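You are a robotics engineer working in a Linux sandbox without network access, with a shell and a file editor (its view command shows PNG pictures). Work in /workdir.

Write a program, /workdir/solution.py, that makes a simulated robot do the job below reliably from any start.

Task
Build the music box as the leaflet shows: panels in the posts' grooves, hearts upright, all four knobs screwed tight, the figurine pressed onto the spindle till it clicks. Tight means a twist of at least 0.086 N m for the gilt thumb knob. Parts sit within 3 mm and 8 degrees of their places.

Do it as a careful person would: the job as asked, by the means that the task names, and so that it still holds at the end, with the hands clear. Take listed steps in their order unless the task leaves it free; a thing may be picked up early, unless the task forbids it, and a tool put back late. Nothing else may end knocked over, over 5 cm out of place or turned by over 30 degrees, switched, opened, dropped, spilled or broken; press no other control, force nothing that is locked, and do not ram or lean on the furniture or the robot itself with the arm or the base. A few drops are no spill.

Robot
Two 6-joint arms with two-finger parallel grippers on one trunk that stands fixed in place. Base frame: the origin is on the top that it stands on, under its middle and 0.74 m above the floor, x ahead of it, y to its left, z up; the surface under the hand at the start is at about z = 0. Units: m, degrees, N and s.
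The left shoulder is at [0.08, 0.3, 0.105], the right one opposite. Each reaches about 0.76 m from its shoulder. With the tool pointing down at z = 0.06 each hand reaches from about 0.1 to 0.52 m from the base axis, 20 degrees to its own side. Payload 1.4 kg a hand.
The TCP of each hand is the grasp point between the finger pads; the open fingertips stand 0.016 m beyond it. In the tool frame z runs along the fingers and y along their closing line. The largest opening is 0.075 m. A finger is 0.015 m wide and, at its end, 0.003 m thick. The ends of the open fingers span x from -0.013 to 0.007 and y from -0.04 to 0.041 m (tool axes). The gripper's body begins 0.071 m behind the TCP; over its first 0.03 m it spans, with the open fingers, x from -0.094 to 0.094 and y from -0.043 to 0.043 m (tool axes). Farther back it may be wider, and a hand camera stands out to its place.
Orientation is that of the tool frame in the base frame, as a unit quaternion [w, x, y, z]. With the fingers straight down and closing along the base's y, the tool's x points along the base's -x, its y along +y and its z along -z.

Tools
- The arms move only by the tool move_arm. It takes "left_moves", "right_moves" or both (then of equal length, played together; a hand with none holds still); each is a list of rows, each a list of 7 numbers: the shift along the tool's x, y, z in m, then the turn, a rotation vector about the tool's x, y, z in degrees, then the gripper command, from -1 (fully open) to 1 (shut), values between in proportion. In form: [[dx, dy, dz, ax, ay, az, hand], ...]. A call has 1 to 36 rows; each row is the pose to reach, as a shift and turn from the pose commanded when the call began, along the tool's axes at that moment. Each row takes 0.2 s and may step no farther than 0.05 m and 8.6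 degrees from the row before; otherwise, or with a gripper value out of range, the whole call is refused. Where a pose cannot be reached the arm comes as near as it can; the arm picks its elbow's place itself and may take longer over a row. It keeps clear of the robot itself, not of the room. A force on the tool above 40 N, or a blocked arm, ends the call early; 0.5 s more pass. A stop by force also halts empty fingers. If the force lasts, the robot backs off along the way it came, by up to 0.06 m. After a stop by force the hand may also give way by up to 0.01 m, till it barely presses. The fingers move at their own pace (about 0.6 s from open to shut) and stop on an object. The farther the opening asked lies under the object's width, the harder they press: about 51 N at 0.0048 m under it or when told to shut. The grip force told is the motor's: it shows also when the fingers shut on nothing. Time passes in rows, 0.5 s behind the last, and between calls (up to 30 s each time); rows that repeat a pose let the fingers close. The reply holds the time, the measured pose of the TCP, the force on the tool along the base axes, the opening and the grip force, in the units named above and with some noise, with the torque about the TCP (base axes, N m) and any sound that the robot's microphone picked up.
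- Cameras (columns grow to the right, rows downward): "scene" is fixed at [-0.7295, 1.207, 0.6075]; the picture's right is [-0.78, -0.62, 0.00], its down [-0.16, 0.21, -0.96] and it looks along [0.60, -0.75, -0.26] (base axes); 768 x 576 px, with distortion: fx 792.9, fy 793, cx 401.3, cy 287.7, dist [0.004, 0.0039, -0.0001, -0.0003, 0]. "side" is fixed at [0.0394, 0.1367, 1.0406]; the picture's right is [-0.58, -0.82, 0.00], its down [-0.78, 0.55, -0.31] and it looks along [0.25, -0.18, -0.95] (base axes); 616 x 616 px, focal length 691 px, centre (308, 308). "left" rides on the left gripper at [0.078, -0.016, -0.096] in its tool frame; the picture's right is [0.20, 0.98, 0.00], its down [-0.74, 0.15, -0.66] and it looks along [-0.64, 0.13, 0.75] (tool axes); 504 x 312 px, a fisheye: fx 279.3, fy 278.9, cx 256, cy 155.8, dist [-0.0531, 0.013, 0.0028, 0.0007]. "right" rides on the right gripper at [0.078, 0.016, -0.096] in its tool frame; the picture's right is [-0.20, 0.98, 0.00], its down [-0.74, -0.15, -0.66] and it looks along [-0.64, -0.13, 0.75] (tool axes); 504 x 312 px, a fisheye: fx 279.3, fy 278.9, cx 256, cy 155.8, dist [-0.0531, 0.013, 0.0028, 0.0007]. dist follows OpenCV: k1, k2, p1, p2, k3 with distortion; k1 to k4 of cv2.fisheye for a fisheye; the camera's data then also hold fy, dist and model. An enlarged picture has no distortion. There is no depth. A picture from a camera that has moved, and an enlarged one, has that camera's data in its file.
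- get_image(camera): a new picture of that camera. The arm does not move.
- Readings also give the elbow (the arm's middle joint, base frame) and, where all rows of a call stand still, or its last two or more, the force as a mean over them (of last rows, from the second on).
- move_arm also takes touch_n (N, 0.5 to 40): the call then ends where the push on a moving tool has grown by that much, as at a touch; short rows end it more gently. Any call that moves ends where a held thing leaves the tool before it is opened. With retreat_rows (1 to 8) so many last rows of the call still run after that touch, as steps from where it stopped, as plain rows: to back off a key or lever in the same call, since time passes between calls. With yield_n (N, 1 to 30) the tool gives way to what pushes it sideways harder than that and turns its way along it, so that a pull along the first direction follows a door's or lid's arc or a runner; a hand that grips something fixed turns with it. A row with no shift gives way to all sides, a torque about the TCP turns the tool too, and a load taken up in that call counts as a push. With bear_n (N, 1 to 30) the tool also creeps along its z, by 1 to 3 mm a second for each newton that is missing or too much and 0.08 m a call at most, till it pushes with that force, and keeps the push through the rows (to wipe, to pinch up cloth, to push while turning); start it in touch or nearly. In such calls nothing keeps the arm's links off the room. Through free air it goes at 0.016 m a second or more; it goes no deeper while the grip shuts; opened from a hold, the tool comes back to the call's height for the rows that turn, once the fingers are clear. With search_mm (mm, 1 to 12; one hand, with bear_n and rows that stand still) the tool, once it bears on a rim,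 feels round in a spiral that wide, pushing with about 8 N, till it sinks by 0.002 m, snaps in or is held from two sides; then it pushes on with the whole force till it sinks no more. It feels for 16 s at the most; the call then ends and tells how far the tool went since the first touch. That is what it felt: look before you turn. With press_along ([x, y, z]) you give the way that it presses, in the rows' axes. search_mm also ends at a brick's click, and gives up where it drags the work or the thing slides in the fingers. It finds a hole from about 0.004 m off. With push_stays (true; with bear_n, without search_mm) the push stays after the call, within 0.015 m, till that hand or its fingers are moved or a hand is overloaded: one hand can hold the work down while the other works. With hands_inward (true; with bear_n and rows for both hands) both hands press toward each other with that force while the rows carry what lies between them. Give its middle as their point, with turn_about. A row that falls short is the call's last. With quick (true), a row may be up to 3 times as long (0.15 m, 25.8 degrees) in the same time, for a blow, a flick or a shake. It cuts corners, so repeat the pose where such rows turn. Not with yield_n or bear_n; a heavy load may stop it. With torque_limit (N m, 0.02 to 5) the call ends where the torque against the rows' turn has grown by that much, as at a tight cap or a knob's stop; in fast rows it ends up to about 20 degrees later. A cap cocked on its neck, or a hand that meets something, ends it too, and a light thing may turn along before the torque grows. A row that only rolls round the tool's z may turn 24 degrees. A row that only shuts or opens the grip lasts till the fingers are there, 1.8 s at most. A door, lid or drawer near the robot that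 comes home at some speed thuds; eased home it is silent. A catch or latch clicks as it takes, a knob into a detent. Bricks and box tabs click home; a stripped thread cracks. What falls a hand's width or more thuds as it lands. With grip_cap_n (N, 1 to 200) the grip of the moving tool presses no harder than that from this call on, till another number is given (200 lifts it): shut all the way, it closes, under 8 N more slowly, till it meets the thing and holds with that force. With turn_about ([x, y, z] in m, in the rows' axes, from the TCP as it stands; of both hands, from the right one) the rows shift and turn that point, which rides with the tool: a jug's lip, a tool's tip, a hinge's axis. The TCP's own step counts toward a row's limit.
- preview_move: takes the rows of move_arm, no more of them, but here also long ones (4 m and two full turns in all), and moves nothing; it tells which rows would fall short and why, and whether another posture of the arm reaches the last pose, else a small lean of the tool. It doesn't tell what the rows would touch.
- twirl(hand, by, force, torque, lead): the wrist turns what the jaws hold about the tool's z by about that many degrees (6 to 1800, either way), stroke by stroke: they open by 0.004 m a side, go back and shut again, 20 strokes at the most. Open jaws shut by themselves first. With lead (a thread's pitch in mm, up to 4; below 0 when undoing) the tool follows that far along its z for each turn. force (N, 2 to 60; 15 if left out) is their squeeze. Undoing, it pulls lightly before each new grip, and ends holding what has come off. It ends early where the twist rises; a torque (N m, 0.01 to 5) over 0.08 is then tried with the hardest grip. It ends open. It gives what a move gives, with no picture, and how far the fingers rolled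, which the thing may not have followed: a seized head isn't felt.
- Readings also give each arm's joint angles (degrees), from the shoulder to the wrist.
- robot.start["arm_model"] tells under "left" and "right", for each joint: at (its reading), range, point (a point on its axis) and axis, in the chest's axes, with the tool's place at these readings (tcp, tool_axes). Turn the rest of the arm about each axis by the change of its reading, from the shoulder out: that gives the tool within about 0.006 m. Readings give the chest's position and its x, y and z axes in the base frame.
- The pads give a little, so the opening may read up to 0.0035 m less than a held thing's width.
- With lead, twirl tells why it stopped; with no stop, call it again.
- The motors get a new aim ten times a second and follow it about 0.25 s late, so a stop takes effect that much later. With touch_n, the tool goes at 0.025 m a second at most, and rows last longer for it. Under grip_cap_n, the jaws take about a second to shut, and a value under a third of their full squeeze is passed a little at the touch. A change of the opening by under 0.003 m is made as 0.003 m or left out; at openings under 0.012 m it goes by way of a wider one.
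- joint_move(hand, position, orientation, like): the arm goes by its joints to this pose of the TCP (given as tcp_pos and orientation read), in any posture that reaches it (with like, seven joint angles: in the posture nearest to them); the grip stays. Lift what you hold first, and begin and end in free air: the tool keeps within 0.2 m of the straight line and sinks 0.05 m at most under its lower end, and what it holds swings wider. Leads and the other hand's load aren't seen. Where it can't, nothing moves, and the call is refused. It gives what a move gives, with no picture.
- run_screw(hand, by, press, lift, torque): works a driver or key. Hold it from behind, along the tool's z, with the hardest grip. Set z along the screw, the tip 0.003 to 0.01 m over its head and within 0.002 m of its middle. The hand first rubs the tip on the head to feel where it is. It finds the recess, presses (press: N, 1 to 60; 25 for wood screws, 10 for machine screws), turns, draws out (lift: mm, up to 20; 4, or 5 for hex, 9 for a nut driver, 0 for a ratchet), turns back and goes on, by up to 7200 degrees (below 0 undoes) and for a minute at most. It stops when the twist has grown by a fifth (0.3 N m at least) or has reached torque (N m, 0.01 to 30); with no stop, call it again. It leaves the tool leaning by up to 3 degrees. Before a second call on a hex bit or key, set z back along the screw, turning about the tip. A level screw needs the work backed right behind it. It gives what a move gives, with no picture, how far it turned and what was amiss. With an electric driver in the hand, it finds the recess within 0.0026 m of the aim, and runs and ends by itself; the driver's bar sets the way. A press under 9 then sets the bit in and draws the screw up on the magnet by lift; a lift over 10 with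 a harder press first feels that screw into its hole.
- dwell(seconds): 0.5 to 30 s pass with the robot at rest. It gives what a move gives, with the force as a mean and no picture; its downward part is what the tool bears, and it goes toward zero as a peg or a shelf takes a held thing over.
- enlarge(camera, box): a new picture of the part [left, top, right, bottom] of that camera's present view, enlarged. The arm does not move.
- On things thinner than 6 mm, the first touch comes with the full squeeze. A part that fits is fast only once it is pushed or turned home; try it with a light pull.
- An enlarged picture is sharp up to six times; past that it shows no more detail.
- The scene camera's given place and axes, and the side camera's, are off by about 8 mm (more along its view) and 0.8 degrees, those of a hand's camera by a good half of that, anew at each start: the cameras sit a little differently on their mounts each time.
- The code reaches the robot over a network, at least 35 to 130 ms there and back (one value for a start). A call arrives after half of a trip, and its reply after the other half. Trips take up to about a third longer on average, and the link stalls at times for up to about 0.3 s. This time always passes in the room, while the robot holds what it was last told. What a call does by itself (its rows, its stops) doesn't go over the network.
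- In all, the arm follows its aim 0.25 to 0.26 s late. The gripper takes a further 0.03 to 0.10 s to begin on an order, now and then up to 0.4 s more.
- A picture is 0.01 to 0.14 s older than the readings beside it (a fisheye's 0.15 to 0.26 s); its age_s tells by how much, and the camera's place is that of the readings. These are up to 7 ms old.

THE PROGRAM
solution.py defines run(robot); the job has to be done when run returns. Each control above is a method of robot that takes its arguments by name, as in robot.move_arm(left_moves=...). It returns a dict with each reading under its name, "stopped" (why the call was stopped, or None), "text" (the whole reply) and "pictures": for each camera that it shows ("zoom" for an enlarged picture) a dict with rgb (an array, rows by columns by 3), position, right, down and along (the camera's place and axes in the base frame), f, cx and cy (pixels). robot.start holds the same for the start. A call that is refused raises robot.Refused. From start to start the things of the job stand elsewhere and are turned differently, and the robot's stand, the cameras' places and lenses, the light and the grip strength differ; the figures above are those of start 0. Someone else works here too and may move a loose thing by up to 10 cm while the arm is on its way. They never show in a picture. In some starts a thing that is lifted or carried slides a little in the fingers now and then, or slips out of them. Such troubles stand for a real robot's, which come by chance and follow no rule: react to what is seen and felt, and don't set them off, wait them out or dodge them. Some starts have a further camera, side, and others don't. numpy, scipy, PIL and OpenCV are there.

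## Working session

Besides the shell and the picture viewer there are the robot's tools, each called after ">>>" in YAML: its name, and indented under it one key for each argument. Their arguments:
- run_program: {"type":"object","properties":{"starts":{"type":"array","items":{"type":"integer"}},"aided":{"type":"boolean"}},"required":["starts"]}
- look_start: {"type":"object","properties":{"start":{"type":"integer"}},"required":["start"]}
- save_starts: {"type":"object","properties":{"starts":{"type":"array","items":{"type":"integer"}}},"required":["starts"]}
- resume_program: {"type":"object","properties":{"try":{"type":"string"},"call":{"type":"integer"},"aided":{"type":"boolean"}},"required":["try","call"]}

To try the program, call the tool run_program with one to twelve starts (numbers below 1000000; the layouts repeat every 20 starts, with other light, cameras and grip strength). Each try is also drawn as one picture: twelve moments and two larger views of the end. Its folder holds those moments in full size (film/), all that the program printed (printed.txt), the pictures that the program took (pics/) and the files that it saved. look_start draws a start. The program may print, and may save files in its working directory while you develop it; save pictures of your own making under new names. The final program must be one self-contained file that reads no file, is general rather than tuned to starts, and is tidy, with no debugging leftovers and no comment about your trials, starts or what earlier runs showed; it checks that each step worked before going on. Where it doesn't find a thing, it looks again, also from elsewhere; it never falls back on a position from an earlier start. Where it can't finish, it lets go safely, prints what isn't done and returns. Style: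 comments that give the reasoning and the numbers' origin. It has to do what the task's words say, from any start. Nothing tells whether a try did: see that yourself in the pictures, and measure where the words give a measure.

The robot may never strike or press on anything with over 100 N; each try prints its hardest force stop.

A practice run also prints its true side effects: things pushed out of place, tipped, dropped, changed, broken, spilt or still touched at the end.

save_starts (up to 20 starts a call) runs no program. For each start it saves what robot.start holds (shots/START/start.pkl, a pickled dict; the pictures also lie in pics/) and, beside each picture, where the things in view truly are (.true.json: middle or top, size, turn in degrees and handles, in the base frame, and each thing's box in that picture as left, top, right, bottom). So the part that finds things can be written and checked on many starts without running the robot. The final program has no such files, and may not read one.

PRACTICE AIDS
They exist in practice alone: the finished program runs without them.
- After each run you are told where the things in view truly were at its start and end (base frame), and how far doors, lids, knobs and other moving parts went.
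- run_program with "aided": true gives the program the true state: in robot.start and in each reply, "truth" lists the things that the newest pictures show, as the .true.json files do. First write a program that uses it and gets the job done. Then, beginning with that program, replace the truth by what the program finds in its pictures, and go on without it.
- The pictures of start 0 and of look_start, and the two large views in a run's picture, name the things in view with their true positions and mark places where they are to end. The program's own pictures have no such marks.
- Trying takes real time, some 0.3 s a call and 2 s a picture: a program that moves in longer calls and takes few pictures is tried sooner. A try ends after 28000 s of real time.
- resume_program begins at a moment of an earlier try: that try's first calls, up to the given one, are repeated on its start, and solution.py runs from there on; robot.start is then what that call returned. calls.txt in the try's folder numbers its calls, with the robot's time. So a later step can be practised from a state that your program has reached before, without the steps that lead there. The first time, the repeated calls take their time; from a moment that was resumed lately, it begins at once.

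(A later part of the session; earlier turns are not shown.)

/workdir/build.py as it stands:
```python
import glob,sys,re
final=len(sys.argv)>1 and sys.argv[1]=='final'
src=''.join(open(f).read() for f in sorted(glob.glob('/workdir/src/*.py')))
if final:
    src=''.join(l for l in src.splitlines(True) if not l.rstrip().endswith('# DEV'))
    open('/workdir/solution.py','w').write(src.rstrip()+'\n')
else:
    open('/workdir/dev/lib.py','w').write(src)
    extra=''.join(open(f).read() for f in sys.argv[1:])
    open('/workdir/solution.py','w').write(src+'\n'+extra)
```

```bash
cd /workdir; ls; wc -l src/*.py; ls runs | tail -20
```

```text
build.py
dev
kin0.py
lay.py
mont.py
pics
runs
shots
sol_026.py
solution.py
src
start0
v
    96 src/a_base.py
   218 src/b_view.py
   382 src/c_arm.py
   165 src/d_shape.py
   148 src/e_parts.py
   107 src/f_room.py
   257 src/g_find.py
   217 src/h_cell.py
   176 src/i_plan.py
   421 src/j_hand.py
   102 src/k_job.py
    35 src/z_dev.py
  2324 total
020_start2
021_start2
022_start2
023_start2
024_start2
025_start2
026_start0
026_start1
027_start24
027_start25
027_start26
027_start30
028_start26
029_start5
030_start36
030_start45
030_start46
030_start50
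031_start2
031_start9
```

```bash
cd /workdir; python3 build.py; cat src/a_base.py src/b_view.py
```

```text
import contextlib
import functools
import itertools

import cv2
import numpy as np
from scipy.spatial import ConvexHull
from scipy.spatial.transform import Rotation

MM, DEG = 1e-3, np.pi / 180
EX, EY, EZ = np.eye(3)


class Trouble(Exception):
    """A step went wrong; the job looks again and repeats the step."""


class Lost(Trouble):
    """A part is not, or not quite, where it was thought to be."""


# ---------------------------------------------------------------------------------------------
# Poses are 4 x 4 matrices; most helpers also take stacks of them.

def rot(v):
    v = np.asarray(v, float)
    return Rotation.from_rotvec(v.reshape(-1, 3)).as_matrix().reshape(v.shape[:-1] + (3, 3))


def rotvec(R):
    return Rotation.from_matrix(R.reshape(-1, 3, 3)).as_rotvec().reshape(R.shape[:-1])


def pose(R=np.eye(3), p=(0, 0, 0)):
    R, p = np.asarray(R, float), np.asarray(p, float)
    T = np.zeros(np.broadcast_shapes(R.shape[:-2], p.shape[:-1]) + (4, 4))
    T[..., :3, :3], T[..., :3, 3], T[..., 3, 3] = R, p, 1
    return T


def spin(axis, angle, p=(0, 0, 0)):
    """The pose at p that is turned about axis number 0, 1 or 2."""
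    T = pose(p=np.zeros(np.shape(angle) + (3,)) + p)
    i, j = (axis + 1) % 3, (axis + 2) % 3
    T[..., i, i] = T[..., j, j] = np.cos(angle)
    T[..., j, i] = np.sin(angle)
    T[..., i, j] = -T[..., j, i]
    return T


def inv(T):
    R = np.swapaxes(T[..., :3, :3], -1, -2)
    return pose(R, -(R @ T[..., :3, 3:])[..., 0])


def apply(T, points):
    return points @ np.swapaxes(T[..., :3, :3], -1, -2) + T[..., None, :3, 3]


def moved(T, shift):
    return pose(p=shift) @ T


def nudged(T, d):
    """T shifted by d[:3] and turned about its own origin by d[3:], both in the outer axes."""
    return pose(rot(d[..., 3:]) @ T[..., :3, :3], T[..., :3, 3] + d[..., :3])


def gap(A, B):
    """The d for which nudged(A, d) is B."""
    turn = rotvec(B[..., :3, :3] @ np.swapaxes(A[..., :3, :3], -1, -2))
    return np.concatenate([B[..., :3, 3] - A[..., :3, 3], turn], -1)


def norm(v):
    return np.linalg.norm(v, axis=-1)


def unit(v):
    return v / np.maximum(norm(v), 1e-12)[..., None]


def angle_between(a, b):
    return np.arccos(np.clip((unit(a) * unit(b)).sum(-1), -1, 1))


def spread(shift, turn):
    """Six standard deviations of a pose from one for the shift and one for the turn."""
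    return np.repeat([shift, turn], 3)


def in_axes(R, shift, turn):
    """A pose's covariance from standard deviations (mm, degrees) along the axes R."""
    axes = np.kron(np.eye(2), R[:3, :3]) * np.r_[np.multiply(shift, MM), np.multiply(turn, DEG)]
    return axes @ axes.T


# ---------------------------------------------------------------------------------------------
# The readings are degrees off, but the project board carries a 10 mm grid from which a picture
# tells its camera's place to about 0.1 mm. So the world frame is the board's: the origin lies on
# the table under the board's middle (where the plinth is fixed), x points away from the robot.

MAT_Z = 18 * MM
MAT_HALF = np.array([160, 420]) * MM
PITCH = 10 * MM
# How boldly each grid line is printed (0 to 9), from -150 to 150 mm in x and from -410 to 410 mm
# in y. The pattern tells the lines apart.
BOLDNESS = [np.array([int(c) for c in text], float) for text in (
    '9555595555955559555595555955559',
    '29695295863947749378492685925868147680367812588214783147840368412595214852138631387')]


def sample(image, uv, mode=cv2.INTER_LINEAR):
    """The image's values at pixel positions of any shape; zero outside."""
    flat = np.clip(uv.reshape(-1, 2), -9, 4000).astype(np.float32)
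    padded = np.pad(flat, ((0, 1024 - len(flat) % 1024), (0, 0))).reshape(-1, 1024, 2)
    values = cv2.remap(image, padded, None, mode).reshape((-1,) + image.shape[2:])
    return values[:len(flat)].reshape(uv.shape[:-1] + image.shape[2:])


class View:
    """An undistorted picture and its camera's pose T in the world (z along the view)."""

    def __init__(self, picture, T):
        self.rgb = np.ascontiguousarray(picture['rgb'][..., :3], np.uint8)
        self.f = picture['f']
        self.centre = np.array([picture['cx'], picture['cy']]) - 0.5
        self.size = np.array(self.rgb.shape[1::-1])
        self.T = T
        self.information = self.tints = self.clear = None
        self.soft = cv2.GaussianBlur(self.rgb.astype(np.float32), (0, 0), 0.8)
        r, g, b = np.moveaxis(self.soft + 4, -1, 0)
        self.blue = ((b > 1.1 * r) & (b > 1.03 * g) & (b > 35)).astype(np.uint8)
        self.board_colour = np.log(np.median(self.soft[self.blue > 0], 0) + 2) if self.blue.any() else None
        self.light = np.log(self.rgb[..., :2].astype(np.float32).sum(2) + 10)
        self.slope = [cv2.Sobel(self.soft, -1, 1 - k, k, scale=1 / 8) for k in (0, 1)]
        # An edge counts from about 2 % of the brightness per pixel; grid lines and shadows on
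        # the board do not count.
        self.gain = (1 - cv2.erode(self.blue, np.ones((3, 3), np.uint8))) / (0.02 * norm(self.soft) + 1.5)

    @property
    def eye(self):
        return self.T[:3, 3]

    def project(self, points):
        local = (points - self.eye) @ self.T[:3, :3]
        return local[..., :2] / np.maximum(local[..., 2:], 1e-4) * self.f + self.centre

    def inside(self, uv, border=2):
        return ((uv >= border) & (uv <= self.size - 1 - border)).all(-1)

    def rays(self, uv):
        """Directions through pixels, in the camera's axes."""
        return np.concatenate([(uv - self.centre) / self.f, np.ones(uv.shape[:-1] + (1,))], -1)

    def on_level(self, uv, z):
        d = self.rays(np.asarray(uv, float)) @ self.T[:3, :3].T
        return self.eye + d * ((z - self.eye[2]) / np.minimum(d[..., 2:], -1e-3))


def grid_points(view):
    """Points on thin bright lines in the blue: rays, normals of their lines' planes, weights."""
    g = cv2.GaussianBlur(view.light, (0, 0), 1.1 if view.f < 650 else 1.8)
    d1, d2 = np.float32([[-0.5, 0, 0.5]]), np.float32([[1, -2, 1]])
    gx, gy, xx, yy = (cv2.filter2D(g, -1, k) for k in (d1, d1.T, d2, d2.T))
    xy = cv2.filter2D(gx, -1, d1.T)
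    root = np.hypot(xx - yy, 2 * xy)
    across, along = (xx + yy - root) / 2, (xx + yy + root) / 2
    angle = 0.5 * np.arctan2(2 * xy, xx - yy) + np.pi / 2
    n = np.stack([np.cos(angle), np.sin(angle)], -1)
    to_crest = n * (-(gx * n[..., 0] + gy * n[..., 1]) / np.minimum(across, -1e-9))[..., None]
    mask = cv2.erode(view.blue, np.ones((5, 5), np.uint8), borderValue=0) > 0
    mask &= (across < (-0.004 if view.f < 650 else -0.002)) & (abs(along) < -0.4 * across)
    mask &= (abs(to_crest) < 0.55).all(-1)
    rays = view.rays(np.argwhere(mask)[:, ::-1] + to_crest[mask].astype(float))
    tangents = np.c_[-n[mask][:, 1], n[mask][:, 0], np.zeros(len(rays))]
    return rays, unit(np.cross(rays, tangents)), np.minimum(-across[mask], 0.04).astype(float)


def line_axes(planes, R):
    """Per point: the world axis that is constant along its line, and the misfit of that."""
    tilt = abs(planes @ R.T)[:, :2]
    return tilt.argmax(1), tilt.min(1)


def grid_rotation(view, rays, planes, weight):
    """The camera's rotation that makes the lines run along x and y."""
    R = view.T[:3, :3]
    for scale in (0.25, 0.15, 0.1, 0.07, 0.05, 0.035, 0.025):
        run = np.eye(3)[1 - line_axes(planes, R)[0]]
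        e, J = (planes @ R.T * run).sum(1), np.cross(planes @ R.T, run)
        w = weight / (1 + (e / scale) ** 2) ** 2
        R = rot(-np.linalg.solve(J.T @ (J * w[:, None]) + 1e-4 * np.eye(3), J.T @ (w * e))) @ R
    # One pixel's direction is biased by a degree or two; connected pieces of line are not.
    axis, misfit = line_axes(planes, R)
    pixel = np.round(rays[:, :2] * view.f + view.centre).astype(int)
    piece = np.zeros(len(rays), int)
    for a in (0, 1):
        mine = (axis == a) & (misfit < 0.12)
        image = np.zeros(view.blue.shape, np.uint8)
        image[pixel[mine, 1], pixel[mine, 0]] = 1
        piece[mine] = 2 * cv2.connectedComponents(image)[1][pixel[mine, 1], pixel[mine, 0]] + a
    keep = (piece > 0) & (np.bincount(piece)[piece] >= 6)
    rays, across, weight, piece = unit(rays[keep]), np.eye(3)[axis[keep]], weight[keep], piece[keep]

    def mean(x):
        return (np.bincount(piece, x) / np.maximum(np.bincount(piece), 1))[piece]

    for _ in range(6 if keep.sum() > 100 else 0):
        d = rays @ R.T
        a, z = (d * across).sum(1), -d[:, 2]
        J = np.cross(d, (across * z[:, None] + EZ * a[:, None]) / (a * a + z * z)[:, None])
        terms = np.stack([t - mean(t) for t in (np.arctan2(a, z), *J.T)], 1)
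        terms *= np.hypot(a, z)[:, None] * view.f
        e, J = terms[:, 0], terms[:, 1:]
        w = weight / (1 + mean(e * e) / 0.2 ** 2) ** 2
        R = rot(-np.linalg.solve(J.T @ (J * w[:, None]) + np.eye(3), J.T @ (w * e))) @ R
    return R


def grid_position(view, R, rays, planes, weight):
    """The camera's height from the lines' spacing, and its x and y up to whole squares."""
    axis, misfit = line_axes(planes, R)
    d = rays @ R.T
    slope = d[:, :2] / np.maximum(-d[:, 2:], 1e-3)
    w = weight * (misfit < 0.12) * np.exp(-norm(slope - np.median(slope, 0)) ** 2 / 0.18)
    heights = (view.eye[2] - MAT_Z) * np.linspace(0.8, 1.2, 161)
    waves = [np.exp(2j * np.pi / PITCH * np.outer(heights, slope[axis == a, a])) @ w[axis == a]
             for a in (0, 1)]
    best = (abs(waves[0]) + abs(waves[1])).argmax()
    phase = -np.angle([waves[0][best], waves[1][best]]) / (2 * np.pi) * PITCH
    return np.r_[phase + np.round((view.eye[:2] - phase) / PITCH) * PITCH, heights[best] + MAT_Z]


def grid_refine(view, T, rays, planes, weight):
    """Fits the camera to the nearest grid lines. Gives the pose and its information matrix, or
    None where the lines do not fit."""
    axis, misfit = line_axes(planes, T[:3, :3])
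    keep = (misfit < 0.12) & ((unit(rays) @ T[2, :3]) < -0.35)
    if keep.sum() < 300:
        return None
    rays, across, weight = rays[keep], np.eye(3)[axis[keep]], weight[keep]
    weight = weight / weight.mean()
    off_middle = norm(unit(rays) - unit(np.median(rays, 0)))
    start, stay = T, np.diag(spread(4 * MM, 1 * DEG) ** -2.0)
    for reach, scale in ((0.25, 2.5), (0.3, 1.5), (0.4, 1), (0.6, 0.6), (3, 0.4), (3, 0.3), (3, 0.3)):
        d, height = rays @ T[:3, :3].T, T[2, 3] - MAT_Z
        a, own = (d * across).sum(1), across @ T[:3, 3]
        line = np.round((own - height * a / d[:, 2]) / PITCH) * PITCH
        n = across * height + EZ * (line - own)[:, None]
        # Residuals in units of 1/350 rad (a pixel of a wide picture), whatever the zoom.
        to_pixels = 350 / norm((n @ T[:3, :3])[:, :2])
        e = (n * d).sum(1) * to_pixels
        J = np.c_[-across[:, :2] * d[:, 2:], a, np.cross(d, n)] * to_pixels[:, None]
        w = weight / (1 + (e / scale) ** 2) ** 2 * np.exp(-(off_middle / reach) ** 2 / 2)
        # Neighbouring points share their errors: about a hundred count as one with 0.3 px.
        H = J.T @ (J * w[:, None]) / 9
        T = nudged(T, -np.linalg.solve(H + stay, J.T @ (w * e) / 9 + stay @ gap(start, T)))
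    good = abs(e) < 0.5
    enough = min(good @ across[:, 0], good @ across[:, 1]) > 80
    return (T, H) if enough and np.average(good, weights=weight) > 0.65 else None


def grid_squares(view, T, doubt):
    """Shifts T by the whole squares that best suit the lines' boldness, the board's outline and
    the expected place, which is good to about `doubt`."""
    expected, view.T = view.T, T
    shifts = np.arange(-25, 26)
    lines = np.arange(-70, 71)
    clean = cv2.erode(view.blue, np.ones((3, 3), np.uint8))
    score = []
    for a in (0, 1):
        points = np.zeros((len(lines), len(lines), 7, 3)) + MAT_Z
        points[..., a] = lines[:, None, None] * PITCH + np.array([-4, -3, -0.8, 0, 0.8, 3, 4]) * MM
        points[..., 1 - a] = (lines[:, None] + 0.5) * PITCH
        uv = view.project(points)
        ok = sample(clean, uv, cv2.INTER_NEAREST).all(2) & (norm(uv[:, :, 0] - uv[:, :, -1]) > 7)
        contrast = sample(view.light, uv) @ np.array([-3, -3, 4, 4, 4, -3, -3])
        seen = np.flatnonzero(ok.sum(1) >= 3)
        bold = np.array([np.median(contrast[i, ok[i]]) for i in seen])
        pattern = np.pad(BOLDNESS[a], 100)
        s = -0.5 * ((T[a, 3] + shifts * PITCH - expected[a, 3]) / doubt) ** 2
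        for k, shift in enumerate(shifts if len(seen) >= 5 else ()):
            printed = pattern[lines[seen] + shift + len(pattern) // 2]
            likeness = unit(bold - bold.mean()) @ unit(printed - printed.mean())
            s[k] -= min(len(seen), 16) / 2 * np.log(1.05 - max(likeness, 0) ** 2)
        # Blue beyond the board's edge, or none shortly before it, speaks against a shift.
        points[..., a] += PITCH / 2
        uv = view.project(points[:, :, 3])
        blue = sample(view.blue, uv, cv2.INTER_NEAREST).sum(1) >= 3
        on_board = abs((lines + 0.5 + shifts[:, None]) * PITCH) < MAT_HALF[a]
        near_blue = view.inside(uv)[:, sample(clean, uv, cv2.INTER_NEAREST).any(0)].sum(1) >= 6
        score.append(s - 2.0 * (~on_board @ (1.0 * blue)) - 1.0 * (on_board @ (1.0 * (near_blue & ~blue))))
    view.T = expected
    return moved(T, [shifts[s.argmax()] * PITCH for s in score] + [0])


def locate(view, doubt):
    """Replaces the view's expected camera pose by the measured one, if the grid is seen well."""
    points = grid_points(view)
    if len(points[0]) < 400:
        return False
    found = grid_refine(view, view.T, *points) if doubt < 2 * MM else None
    if found is None:
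        R = grid_rotation(view, *points)
        found = grid_refine(view, pose(R, grid_position(view, R, *points)), *points)
        if found is None:
            return False
        found = grid_squares(view, found[0], max(doubt, 3 * MM)), found[1]
    if norm(found[0][:3, 3] - view.eye) > 4 * doubt + 4 * MM:
        return False
    view.T, view.information = found
    return True
```

```bash
cd /workdir; cat src/c_arm.py
```

```text
# ---------------------------------------------------------------------------------------------
# The arms. Lengths and limits are those of robot.start["arm_model"], whose third joint is a dummy.

REAL_JOINTS = [0, 1, 3, 4, 5, 6]
LOW = np.array([-148, -88, 2, -88, 2, -118]) * DEG
HIGH = np.array([173, 118, 175, 88, 178, 118]) * DEG
# The elbow is straight at 14 degrees. Near that the tool cannot be steered finely, but it can pass.
WORKING_ELBOW, PASSING_ELBOW = 30 * DEG, 20 * DEG
UPPER_ARM, FOREARM, WRIST = 0.264, np.array([-0.06, 0, 0.245]), 0.074
HAND = np.array([0.044, 0, 0.1663])  # the TCP from the wrist's middle: it is off the roll axis
FULL_OPENING, HARDEST = 75 * MM, 200
ROW_TIME = 0.2
# Measured per joint: how far the aim must lead it against friction, how much its stopping place
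# scatters (it sticks and slips), half its backlash, and the wrist's extra lag in seconds.
FRICTION = np.array([0.28, 1.05, 0.8, 0.62, 0.64, 0.62]) * DEG
SCATTER = np.array([0.06, 0.16, 0.26, 0.19, 0.09, 0.14]) * DEG
BACKLASH = np.array([0.12, 0, 0, 0.04, 0.08, 0.08]) * DEG
EXTRA_LAG = np.array([0, 0, 0, 0.12, 0.12, 0.12])
STIFFNESS = np.array([80, 80, 80, 10, 10, 10])  # N m per radian of lead
# What is calibrated at each start, with its standard deviation: the base's place and turn, the
# joints' zeros, their sag under the hand's weight, their scale, and the camera's mount.
UNKNOWNS = np.r_[0.15, 0.15, 6 * MM, 1 * DEG, 1 * DEG, 8 * DEG, 0, np.full(5, 2.5 * DEG),
                 np.array([0, 2, 3, 3, 6, 10]) * DEG, np.full(6, 0.4 * DEG), spread(4 * MM, 0.6 * DEG)]
BASE, ZERO, SAG, SCALE, MOUNT = slice(0, 6), slice(6, 12), slice(12, 18), slice(18, 24), slice(24, 30)
MID_POSTURE = np.array([0, 20, 80, 50, 90, 0]) * DEG
DOWN = np.diag([-1.0, 1, -1, 1])  # fingers down, closing along y


def links(side, q):
    """The six links' frames and the tool's, from the foot of the first joint."""
    steps = [spin(2, side * q[..., 0], (0, 0, 0.105)), spin(1, q[..., 1], (0.02, 0, 0)),
             spin(1, q[..., 2], (0, 0, UPPER_ARM)), spin(1, q[..., 3], FOREARM),
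             spin(0, side * (q[..., 4] - np.pi / 2), (0, 0, WRIST)), spin(2, side * q[..., 5]),
             pose(p=HAND)]
    return list(itertools.accumulate(steps, np.matmul))


def joint_axes(side, frames):
    return np.stack([f[..., :3, a] * s for f, a, s in
                     zip(frames, (2, 1, 1, 1, 0, 2), (side, 1, 1, 1, side, side))], -2)


def jacobian(side, frames, point):
    """Rows: how the point shifts and the tool turns with each joint."""
    axes = joint_axes(side, frames)
    arms = point[..., None, :] - np.stack([f[..., :3, 3] for f in frames[:6]], -2)
    return np.concatenate([np.cross(axes, arms), axes], -1)


def joints_for(side, T):
    """Closed-form joint angles for a tool pose; a pose out of reach gives a straight elbow."""
    wrist = T[..., :3, 3] - T[..., :3, :3] @ HAND
    heading = np.arctan2(wrist[..., 1], wrist[..., 0])
    M = spin(2, -heading) @ T
    pitch = np.arctan2(M[..., 0, 2], M[..., 2, 2])
    x = norm(wrist[..., :2]) - 0.02 - WRIST * np.sin(pitch)
    z = wrist[..., 2] - 0.105 - WRIST * np.cos(pitch)
    length = norm(FOREARM)
    bend = np.arccos(np.clip((x * x + z * z - UPPER_ARM ** 2 - length ** 2) / (2 * UPPER_ARM * length), -1, 1))
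    shoulder = np.arctan2(x, z) - np.arctan2(length * np.sin(bend), UPPER_ARM + length * np.cos(bend))
    elbow = bend - np.arctan2(FOREARM[0], FOREARM[2])
    return np.stack([side * heading, shoulder, elbow, (pitch - shoulder - elbow + np.pi) % (2 * np.pi) - np.pi,
                     np.pi / 2 - side * np.arcsin(np.clip(M[..., 1, 2], -1, 1)),
                     side * np.arctan2(M[..., 1, 0], M[..., 1, 1])], -1)


def room_to_self(q):
    """How much nearer the hand may come to its own base and upper arm. According to preview_move,
    the robot holds it back where a finger's root or tip, or the camera, is within 0.1 m of their axes."""
    frames = links(1, q * (0, 1, 1, 1, 1, 1))
    points = apply(frames[6], np.array([(-88, 60, -62), (-88, -60, -62), (78, 0, -96), (0, 15, 10), (0, -15, 10)]) * MM)
    shoulder, elbow = frames[1][..., None, :3, 3], frames[2][..., None, :3, 3]
    distances = []
    for limb in (-shoulder, elbow - shoulder):
        share = np.clip(((points - shoulder) * limb).sum(-1) / (limb * limb).sum(-1), 0, 1)
        distances.append(norm(points - shoulder - share[..., None] * limb).min(-1))
    return np.minimum(*distances) - 0.1


def slack(q, straightest=WORKING_ELBOW):
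    """The least angle by which a joint may still turn; a millimetre of room to itself counts as a degree."""
    spare = np.minimum(np.minimum(q - LOW, HIGH - q).min(-1), q[..., 2] - straightest)
    folded = (spare > 0) & (q[..., 2] > 100 * DEG)
    spare = np.array(spare)
    spare[folded] = np.minimum(spare[folded], room_to_self(q[folded]) / MM * DEG)
    return spare


def swung(q, height):
    """The posture in which the shoulder alone has raised the hand by about this height."""
    reach = np.maximum(norm(links(1, q)[6][..., :2, 3]), 0.3)
    return q - np.multiply.outer(height / reach, np.eye(6)[1])


def eased_shares(seconds):
    """The shares of a way that are done after each row, with a gentle start and stop."""
    steps = np.ones(int(seconds / ROW_TIME) + 1)
    steps = np.convolve(steps, (1, 2, 1)) if len(steps) > 2 else steps
    return np.cumsum(steps) / steps.sum()


def camera_pose(picture):
    R = np.array([picture['right'], picture['down'], picture['along']], float).T
    return pose(Rotation.from_matrix(R).as_matrix(), picture['position'])


class Arm:
    """One arm: calibrates itself from its pictures and moves to true world poses."""

    def __init__(self, robot, name):
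        self.robot, self.name = robot, name
        self.side = 1 if name == 'right' else -1
        self.foot = pose(p=(0.06, -0.3 * self.side, 0))
        self.lens = robot.start['pictures'][name]
        self.x = np.zeros(len(UNKNOWNS))
        self.x[:3] = self.foot[:3, 3] - (0.32, -0.05, 0)  # the board lies ahead, between the arms
        self.x_first = self.x.copy()
        self.covariance = np.diag(UNKNOWNS ** 2)
        self.samples, self.board_colours = [], []
        self.fix = None
        self.link = None
        self.heard = ''
        self.read(robot.start)
        self.mount = inv(self.read_pose) @ camera_pose(self.lens)
        self.aim, self.aim_known = self.motor.copy(), False
        self.bias = np.zeros(6)
        self.opening = FULL_OPENING
        self.grip_cap = HARDEST
        self.held = self.gripped = None  # the part with the tool's pose in its frame; its width

    def read(self, reply):
        """Takes in a reply. The joint angles and the tool's pose are rounded in different ways,
        so together they tell the motors' angles best."""
        w, x, y, z = reply[self.name + '_orientation']
        self.read_pose = pose(Rotation.from_quat([x, y, z, w]).as_matrix(), reply[self.name + '_tcp_pos'])
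        q = np.array(reply[self.name + '_joint angles'])[REAL_JOINTS] * DEG
        frames = links(self.side, q)
        weight = 1 / spread(0.12 * MM, 0.045 * DEG)
        J = jacobian(self.side, frames, frames[6][:3, 3]) * weight
        miss = gap(self.foot @ frames[6], self.read_pose) * weight
        self.motor = q + np.linalg.solve(J @ J.T + np.eye(6) / (0.04 * DEG) ** 2, J @ miss)
        self.link = np.clip(self.motor if self.link is None else self.link,
                            self.motor - BACKLASH, self.motor + BACKLASH)
        self.width = reply[self.name + '_gripper_width']
        self.heard += ''.join(line for line in reply.get('text', '').splitlines() if line.startswith('heard'))
        if 'heard' in reply.get('text', ''): DEV.log('HEARD', [l for l in reply['text'].splitlines() if 'heard' in l])  # DEV
        self.force = np.array(reply.get(self.name + '_mean force', reply[self.name + '_ft_force']))

    # ----- the calibrated model

    def bend(self, q, x):
        """True less read joint angles."""
        frames = links(self.side, q)
        lever = -jacobian(self.side, frames, frames[5][..., :3, 3] + 0.07 * frames[5][..., :3, 2])[..., 2]
        return x[..., ZERO] + x[..., SAG] * lever + x[..., SCALE] * np.sin(q - MID_POSTURE)

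    def frames(self, q, x=None):
        x = self.x if x is None else x
        base = nudged(np.eye(4), x[..., BASE])
        return [base @ f for f in links(self.side, q + self.bend(q, x))]

    def camera_on_tool(self, x=None):
        return nudged(self.mount, (self.x if x is None else x)[..., MOUNT])

    def local_fix(self, near):
        """What the model missed in the last picture; it fades over some centimetres."""
        if self.fix is None:
            return np.zeros(6)
        away = gap(self.fix[0], near) / spread(80 * MM, 25 * DEG)
        return self.fix[1] * np.exp(-(away * away).sum(-1, keepdims=True))

    def tool(self, q=None):
        T = self.frames(self.link if q is None else q)[6]
        return nudged(T, self.local_fix(T))

    def solve(self, T):
        """The joint readings at which the tool truly is at T."""
        true = joints_for(self.side, inv(nudged(np.eye(4), self.x[BASE])) @ nudged(T, -self.local_fix(T)))
        return true - self.bend(true - self.bend(true - self.x[ZERO], self.x), self.x)

    def solve_roughly(self, T):
        """The same to a degree or two, for very many poses."""
        return joints_for(self.side, inv(nudged(np.eye(4), self.x[BASE])) @ T) - self.bend(MID_POSTURE, self.x)

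    def calibrate(self):
        """Least squares over the located pictures: the first dozen and the latest forty."""
        chosen = self.samples[:12] + self.samples[12:][-40:]
        q, seen, whiten = (np.array(part) for part in zip(*chosen))
        free = np.flatnonzero(UNKNOWNS)
        for _ in range(3 if len(chosen) < 6 else 1):
            xs = np.tile(self.x, (len(free) + 1, 1))
            xs[np.arange(len(free)) + 1, free] += 1e-5
            cameras = self.frames(q, xs[:, None])[6] @ self.camera_on_tool(xs[:, None])
            r = (whiten @ gap(seen, cameras)[..., None])[..., 0]
            r = (r / np.sqrt(1 + (norm(r[0]) / 6) ** 2 * (len(chosen) > 5))[:, None]).reshape(len(xs), -1)
            r = np.c_[r, (xs - self.x_first)[:, free] / UNKNOWNS[free]]
            J = (r[1:] - r[0]) / 1e-5
            self.covariance[np.ix_(free, free)] = covariance = np.linalg.inv(J @ J.T)
            self.x[free] -= covariance @ J @ r[0]

    def doubt(self):
        """How far off the camera's predicted place may be."""
        xs = self.x + np.eye(len(self.x)) * 1e-5
        places = (self.frames(self.link, xs)[6] @ self.camera_on_tool(xs))[:, :3, 3]
        J = (places - (self.frames(self.link)[6] @ self.camera_on_tool())[:3, 3]) / 1e-5
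        return np.sqrt(np.linalg.eigvalsh(J.T @ self.covariance @ J)[-1] + (0.5 * MM) ** 2)

    def look(self, point=None, radius=None):
        """A located picture: a wide one, or one of what lies within `radius` of a world point."""
        expected = self.tool() @ self.camera_on_tool()
        middle, half = np.array([0.0, -0.3]), 0.85
        if point is not None:
            local = apply(inv(expected), np.array([point]))[0]
            middle = np.clip(local[:2] / max(local[2], 0.02), (-0.7, -0.55), (0.7, 0.5))
            half = np.clip(radius * norm(local) / max(local[2], 0.02) ** 2, 0.2, 0.85)
        # The box is given in the fisheye's pixels; its width sets the square that comes back.
        ends = middle + np.array([[-half, 0], [0, 0], [half, 0]])
        theta = np.arctan(norm(ends))
        bent = theta * (1 + sum(k * theta ** (2 * i + 2) for i, k in enumerate(self.lens['dist'])))
        uv = unit(ends) * bent[:, None] * self.lens['f'] + (self.lens['cx'], self.lens['cy'])
        height, width = self.lens['rgb'].shape[:2]
        row = int(np.clip(uv[1, 1], 12, height - 12))
        box = [int(max(uv[0, 0], 0)), row - 10, int(min(uv[2, 0], width)), row + 10]
        view = View(self.robot.enlarge(camera=self.name, box=box)['pictures']['zoom'], expected)
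        view.hand = self  # DEV
        if locate(view, self.doubt()):
            # The model is good to about 0.4 mm and 0.1 degrees; the picture adds its own doubt.
            model = np.diag(spread(0.35 * MM, 0.09 * DEG) ** 2)
            noise = np.linalg.inv(view.information + 1e-3 * np.eye(6))
            self.samples.append((self.link.copy(), view.T, np.linalg.cholesky(np.linalg.inv(model + noise)).T))
            self.calibrate()
            plain = self.frames(self.link)[6]
            camera = plain @ self.camera_on_tool()
            view.T = nudged(camera, 4 * model @ np.linalg.solve(4 * model + noise, gap(camera, view.T)))
            self.fix = plain, gap(plain, view.T @ inv(self.camera_on_tool()))
        if view.blue.mean() > 0.15:
            self.board_colours.append(view.board_colour)
        view.board_colour = np.median(self.board_colours or [np.log([95, 113, 132])], 0)
        view.tool, view.width = self.tool(), self.width
        view.carried = [(self.held[0].kind.shape, view.tool @ inv(self.held[1]))] if self.held else []
        DEV.saw(view, expected)  # DEV
        return view

    # ----- moving

    def send(self, aims, opening=None, **options):
        """Plays rows of commanded joint angles. Gives the reason for a stop, or None."""
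        if opening is not None:
            self.opening = opening
        aims = np.clip(np.reshape(aims, (-1, 6)), LOW + 0.3 * DEG, HIGH - 0.3 * DEG)
        # Rows may be 50 mm and 8.6 degrees long; longer ones are split.
        while True:
            chain = np.vstack([self.aim, aims])
            poses = links(self.side, chain)[6]
            steps = gap(poses[:-1], poses[1:])
            length = np.maximum(norm(steps[:, :3]) / 0.048, norm(steps[:, 3:]) / (8.3 * DEG))
            parts = 1 + (length / (3 if options.get('quick') else 1)).astype(int)
            if parts.max() == 1:
                break
            aims = np.vstack([np.linspace(a, b, n + 1)[1:] for a, b, n in zip(chain, aims, parts)])
        for first in range(0, len(aims), 36):
            batch = aims[first:first + 36]
            local = inv(links(self.side, self.aim)[6]) @ links(self.side, batch)[6]
            rows = np.c_[local[:, :3, 3], rotvec(local[:, :3, :3]) / DEG,
                         np.full(len(batch), np.clip(1 - 2 * self.opening / FULL_OPENING, -1, 1))]
            reply = self.robot.move_arm(**{self.name + '_moves': rows.tolist()}, **options)
            self.read(reply)
            self.reply = reply
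            self.aim = batch[-1].copy()
            if reply['stopped']:
                self.lose_aim()
                return reply['stopped']
        return None

    def lose_aim(self):
        """After a stop the command is somewhere near the arm; regain_aim settles it."""
        self.aim, self.aim_known = self.motor.copy(), False

    def regain_aim(self):
        """In free air: one absolute move, to where the arm is, makes the command known again."""
        if not self.aim_known:
            T = self.foot @ links(self.side, self.aim)[6]
            x, y, z, w = Rotation.from_matrix(T[:3, :3]).as_quat()
            like = np.insert(self.aim / DEG, 2, 0)
            try:
                self.read(self.robot.joint_move(hand=self.name, position=T[:3, 3].tolist(),
                                                orientation=[w, x, y, z], like=like.tolist()))
                self.aim_known, self.bias = True, np.zeros(6)
            except self.robot.Refused:
                pass

    def lead(self, q, way):
        """How far the aim must be ahead of joints that move this way. The shoulder's friction
        and sag grow with the hand's reach; the bias is what the last moves lacked."""
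        frames = links(self.side, q)
        reach = norm(frames[5][:2, 3] + 0.07 * frames[5][:2, 2]) - 0.02
        lead = way * FRICTION
        lead[1] = (0.4 - 1.8 * reach + way[1] * (0.1 + 2.8 * reach)) * DEG
        return lead + self.bias

    def follow(self, path, rest=2, learn=0.3, **options):
        """Takes the links through rows of joint angles. Each joint's aim leads it by its friction
        and backlash in the way it is going, and the wrist's also by its lag."""
        path = np.vstack([self.link, np.reshape(path, (-1, 6))])
        aims, way, anchor = [], np.zeros(6), self.link.copy()
        # A joint that is to stand still is eased off, or it would creep.
        eased = (self.aim + self.motor + self.lead(self.link, way)) / 2
        for k, q in enumerate(path[1:], 1):
            going = abs(q - anchor) > 0.04 * DEG
            way, anchor = np.where(going, np.sign(q - anchor), way), np.where(going, q, anchor)
            early = (path[min(k + 1, len(path) - 1)] - q) * EXTRA_LAG / ROW_TIME
            aims.append(np.where(way == 0, eased, q + self.lead(q, way) + way * BACKLASH + early))
        stopped = self.send(aims + aims[-1:] * rest, **options)
        if not stopped:
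            self.link = np.clip(self.link - way * BACKLASH * (abs(self.motor - path[-2]) > 4 * BACKLASH),
                                self.motor - BACKLASH, self.motor + BACKLASH)
            lack = abs(way) * (self.aim - self.motor - self.lead(self.link, way))
            if learn: DEV.lead(self, way, path)  # DEV
            self.bias = np.clip(self.bias + learn * np.clip(lack, -0.6 * DEG, 0.6 * DEG), -1.2 * DEG, 1.2 * DEG)
        return stopped

    def go(self, path, **options):
        """The same in free air, where the arm has to arrive; friction explains 2 degrees at most."""
        stopped = self.follow(path, **options)
        if not stopped and abs(self.aim - self.motor).max() > 4.5 * DEG:
            stopped = 'it fell short'
            DEV.log('short', (self.aim - self.motor) / DEG, self.force, self.reply['text'][:300])  # DEV
            self.relax()
            self.lose_aim()
        if stopped:
            raise Trouble(f'the {self.name} arm stopped: {stopped}')

    def line(self, T, speed):
        """Rows of joint angles that take the tool straight to T."""
        start = self.tool()
        d = gap(start, T)
        return self.solve(nudged(start, d * eased_shares(max(norm(d[:3]), 0.15 * norm(d[3:])) / speed)[:, None]))

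    def miss(self, T, point):
        """The shift and turn that a point riding with the tool lacks of where it would be at T."""
        return gap(self.tool() @ pose(p=point), T @ pose(p=point))

    def settle(self, T, point, within, turn=0.7 * DEG, height=1.2 * MM, tries=10):
        """Brings a point on the tool to its place. A joint cannot creep, so each try takes a
        run-up, from above, with only those joints that promise more gain than scatter."""
        limits = np.array([within, within, height, turn, turn, turn])
        for left in range(tries, -1, -1):
            error = self.miss(T, point) / limits
            if max(norm(error[:2]), *abs(error[2:])) < 1 + 0.5 * (left < tries / 2):
                DEV.log('settled after', tries - left, error * limits / spread(MM, DEG))  # DEV
                return True
            if not left:
                break
            frames = self.frames(self.link)
            J = jacobian(self.side, frames, apply(frames[6], point[None])[0]) / limits
            options = []
            for used in list(itertools.product((0, 1), repeat=6))[1:]:
                step = np.linalg.lstsq(J.T * used, error, rcond=1e-6)[0] * used
                options.append((norm(error - step @ J) ** 2 + (SCATTER * norm(J)) ** 2 @ used, step, used))
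            _, step, used = min(options, key=lambda option: option[0])
            way = np.where(J[:, 2] > 0, -1, 1) * used
            back = self.link + way * np.minimum(way * step - 0.5 * DEG, 0)
            if self.follow([back, back, self.link + step], learn=0.5):
                break
        DEV.log('not settled', error * limits / spread(MM, DEG))  # DEV
        return False

    def holds(self):
        """Whether the jaws are still as far apart as when they took the part."""
        return bool(self.held) and abs(self.width - self.gripped) < min(4 * MM, 0.6 * self.gripped)

    def fingers(self, opening, cap=HARDEST):
        """Moves the fingers alone; the call lasts till they are there."""
        options = {} if cap == self.grip_cap else {'grip_cap_n': cap}
        self.grip_cap = cap
        return self.send([self.aim], opening, **options)

    def relax(self):
        """Takes back whatever the joints push with."""
        self.send([self.motor + self.lead(self.link, np.zeros(6))])
```

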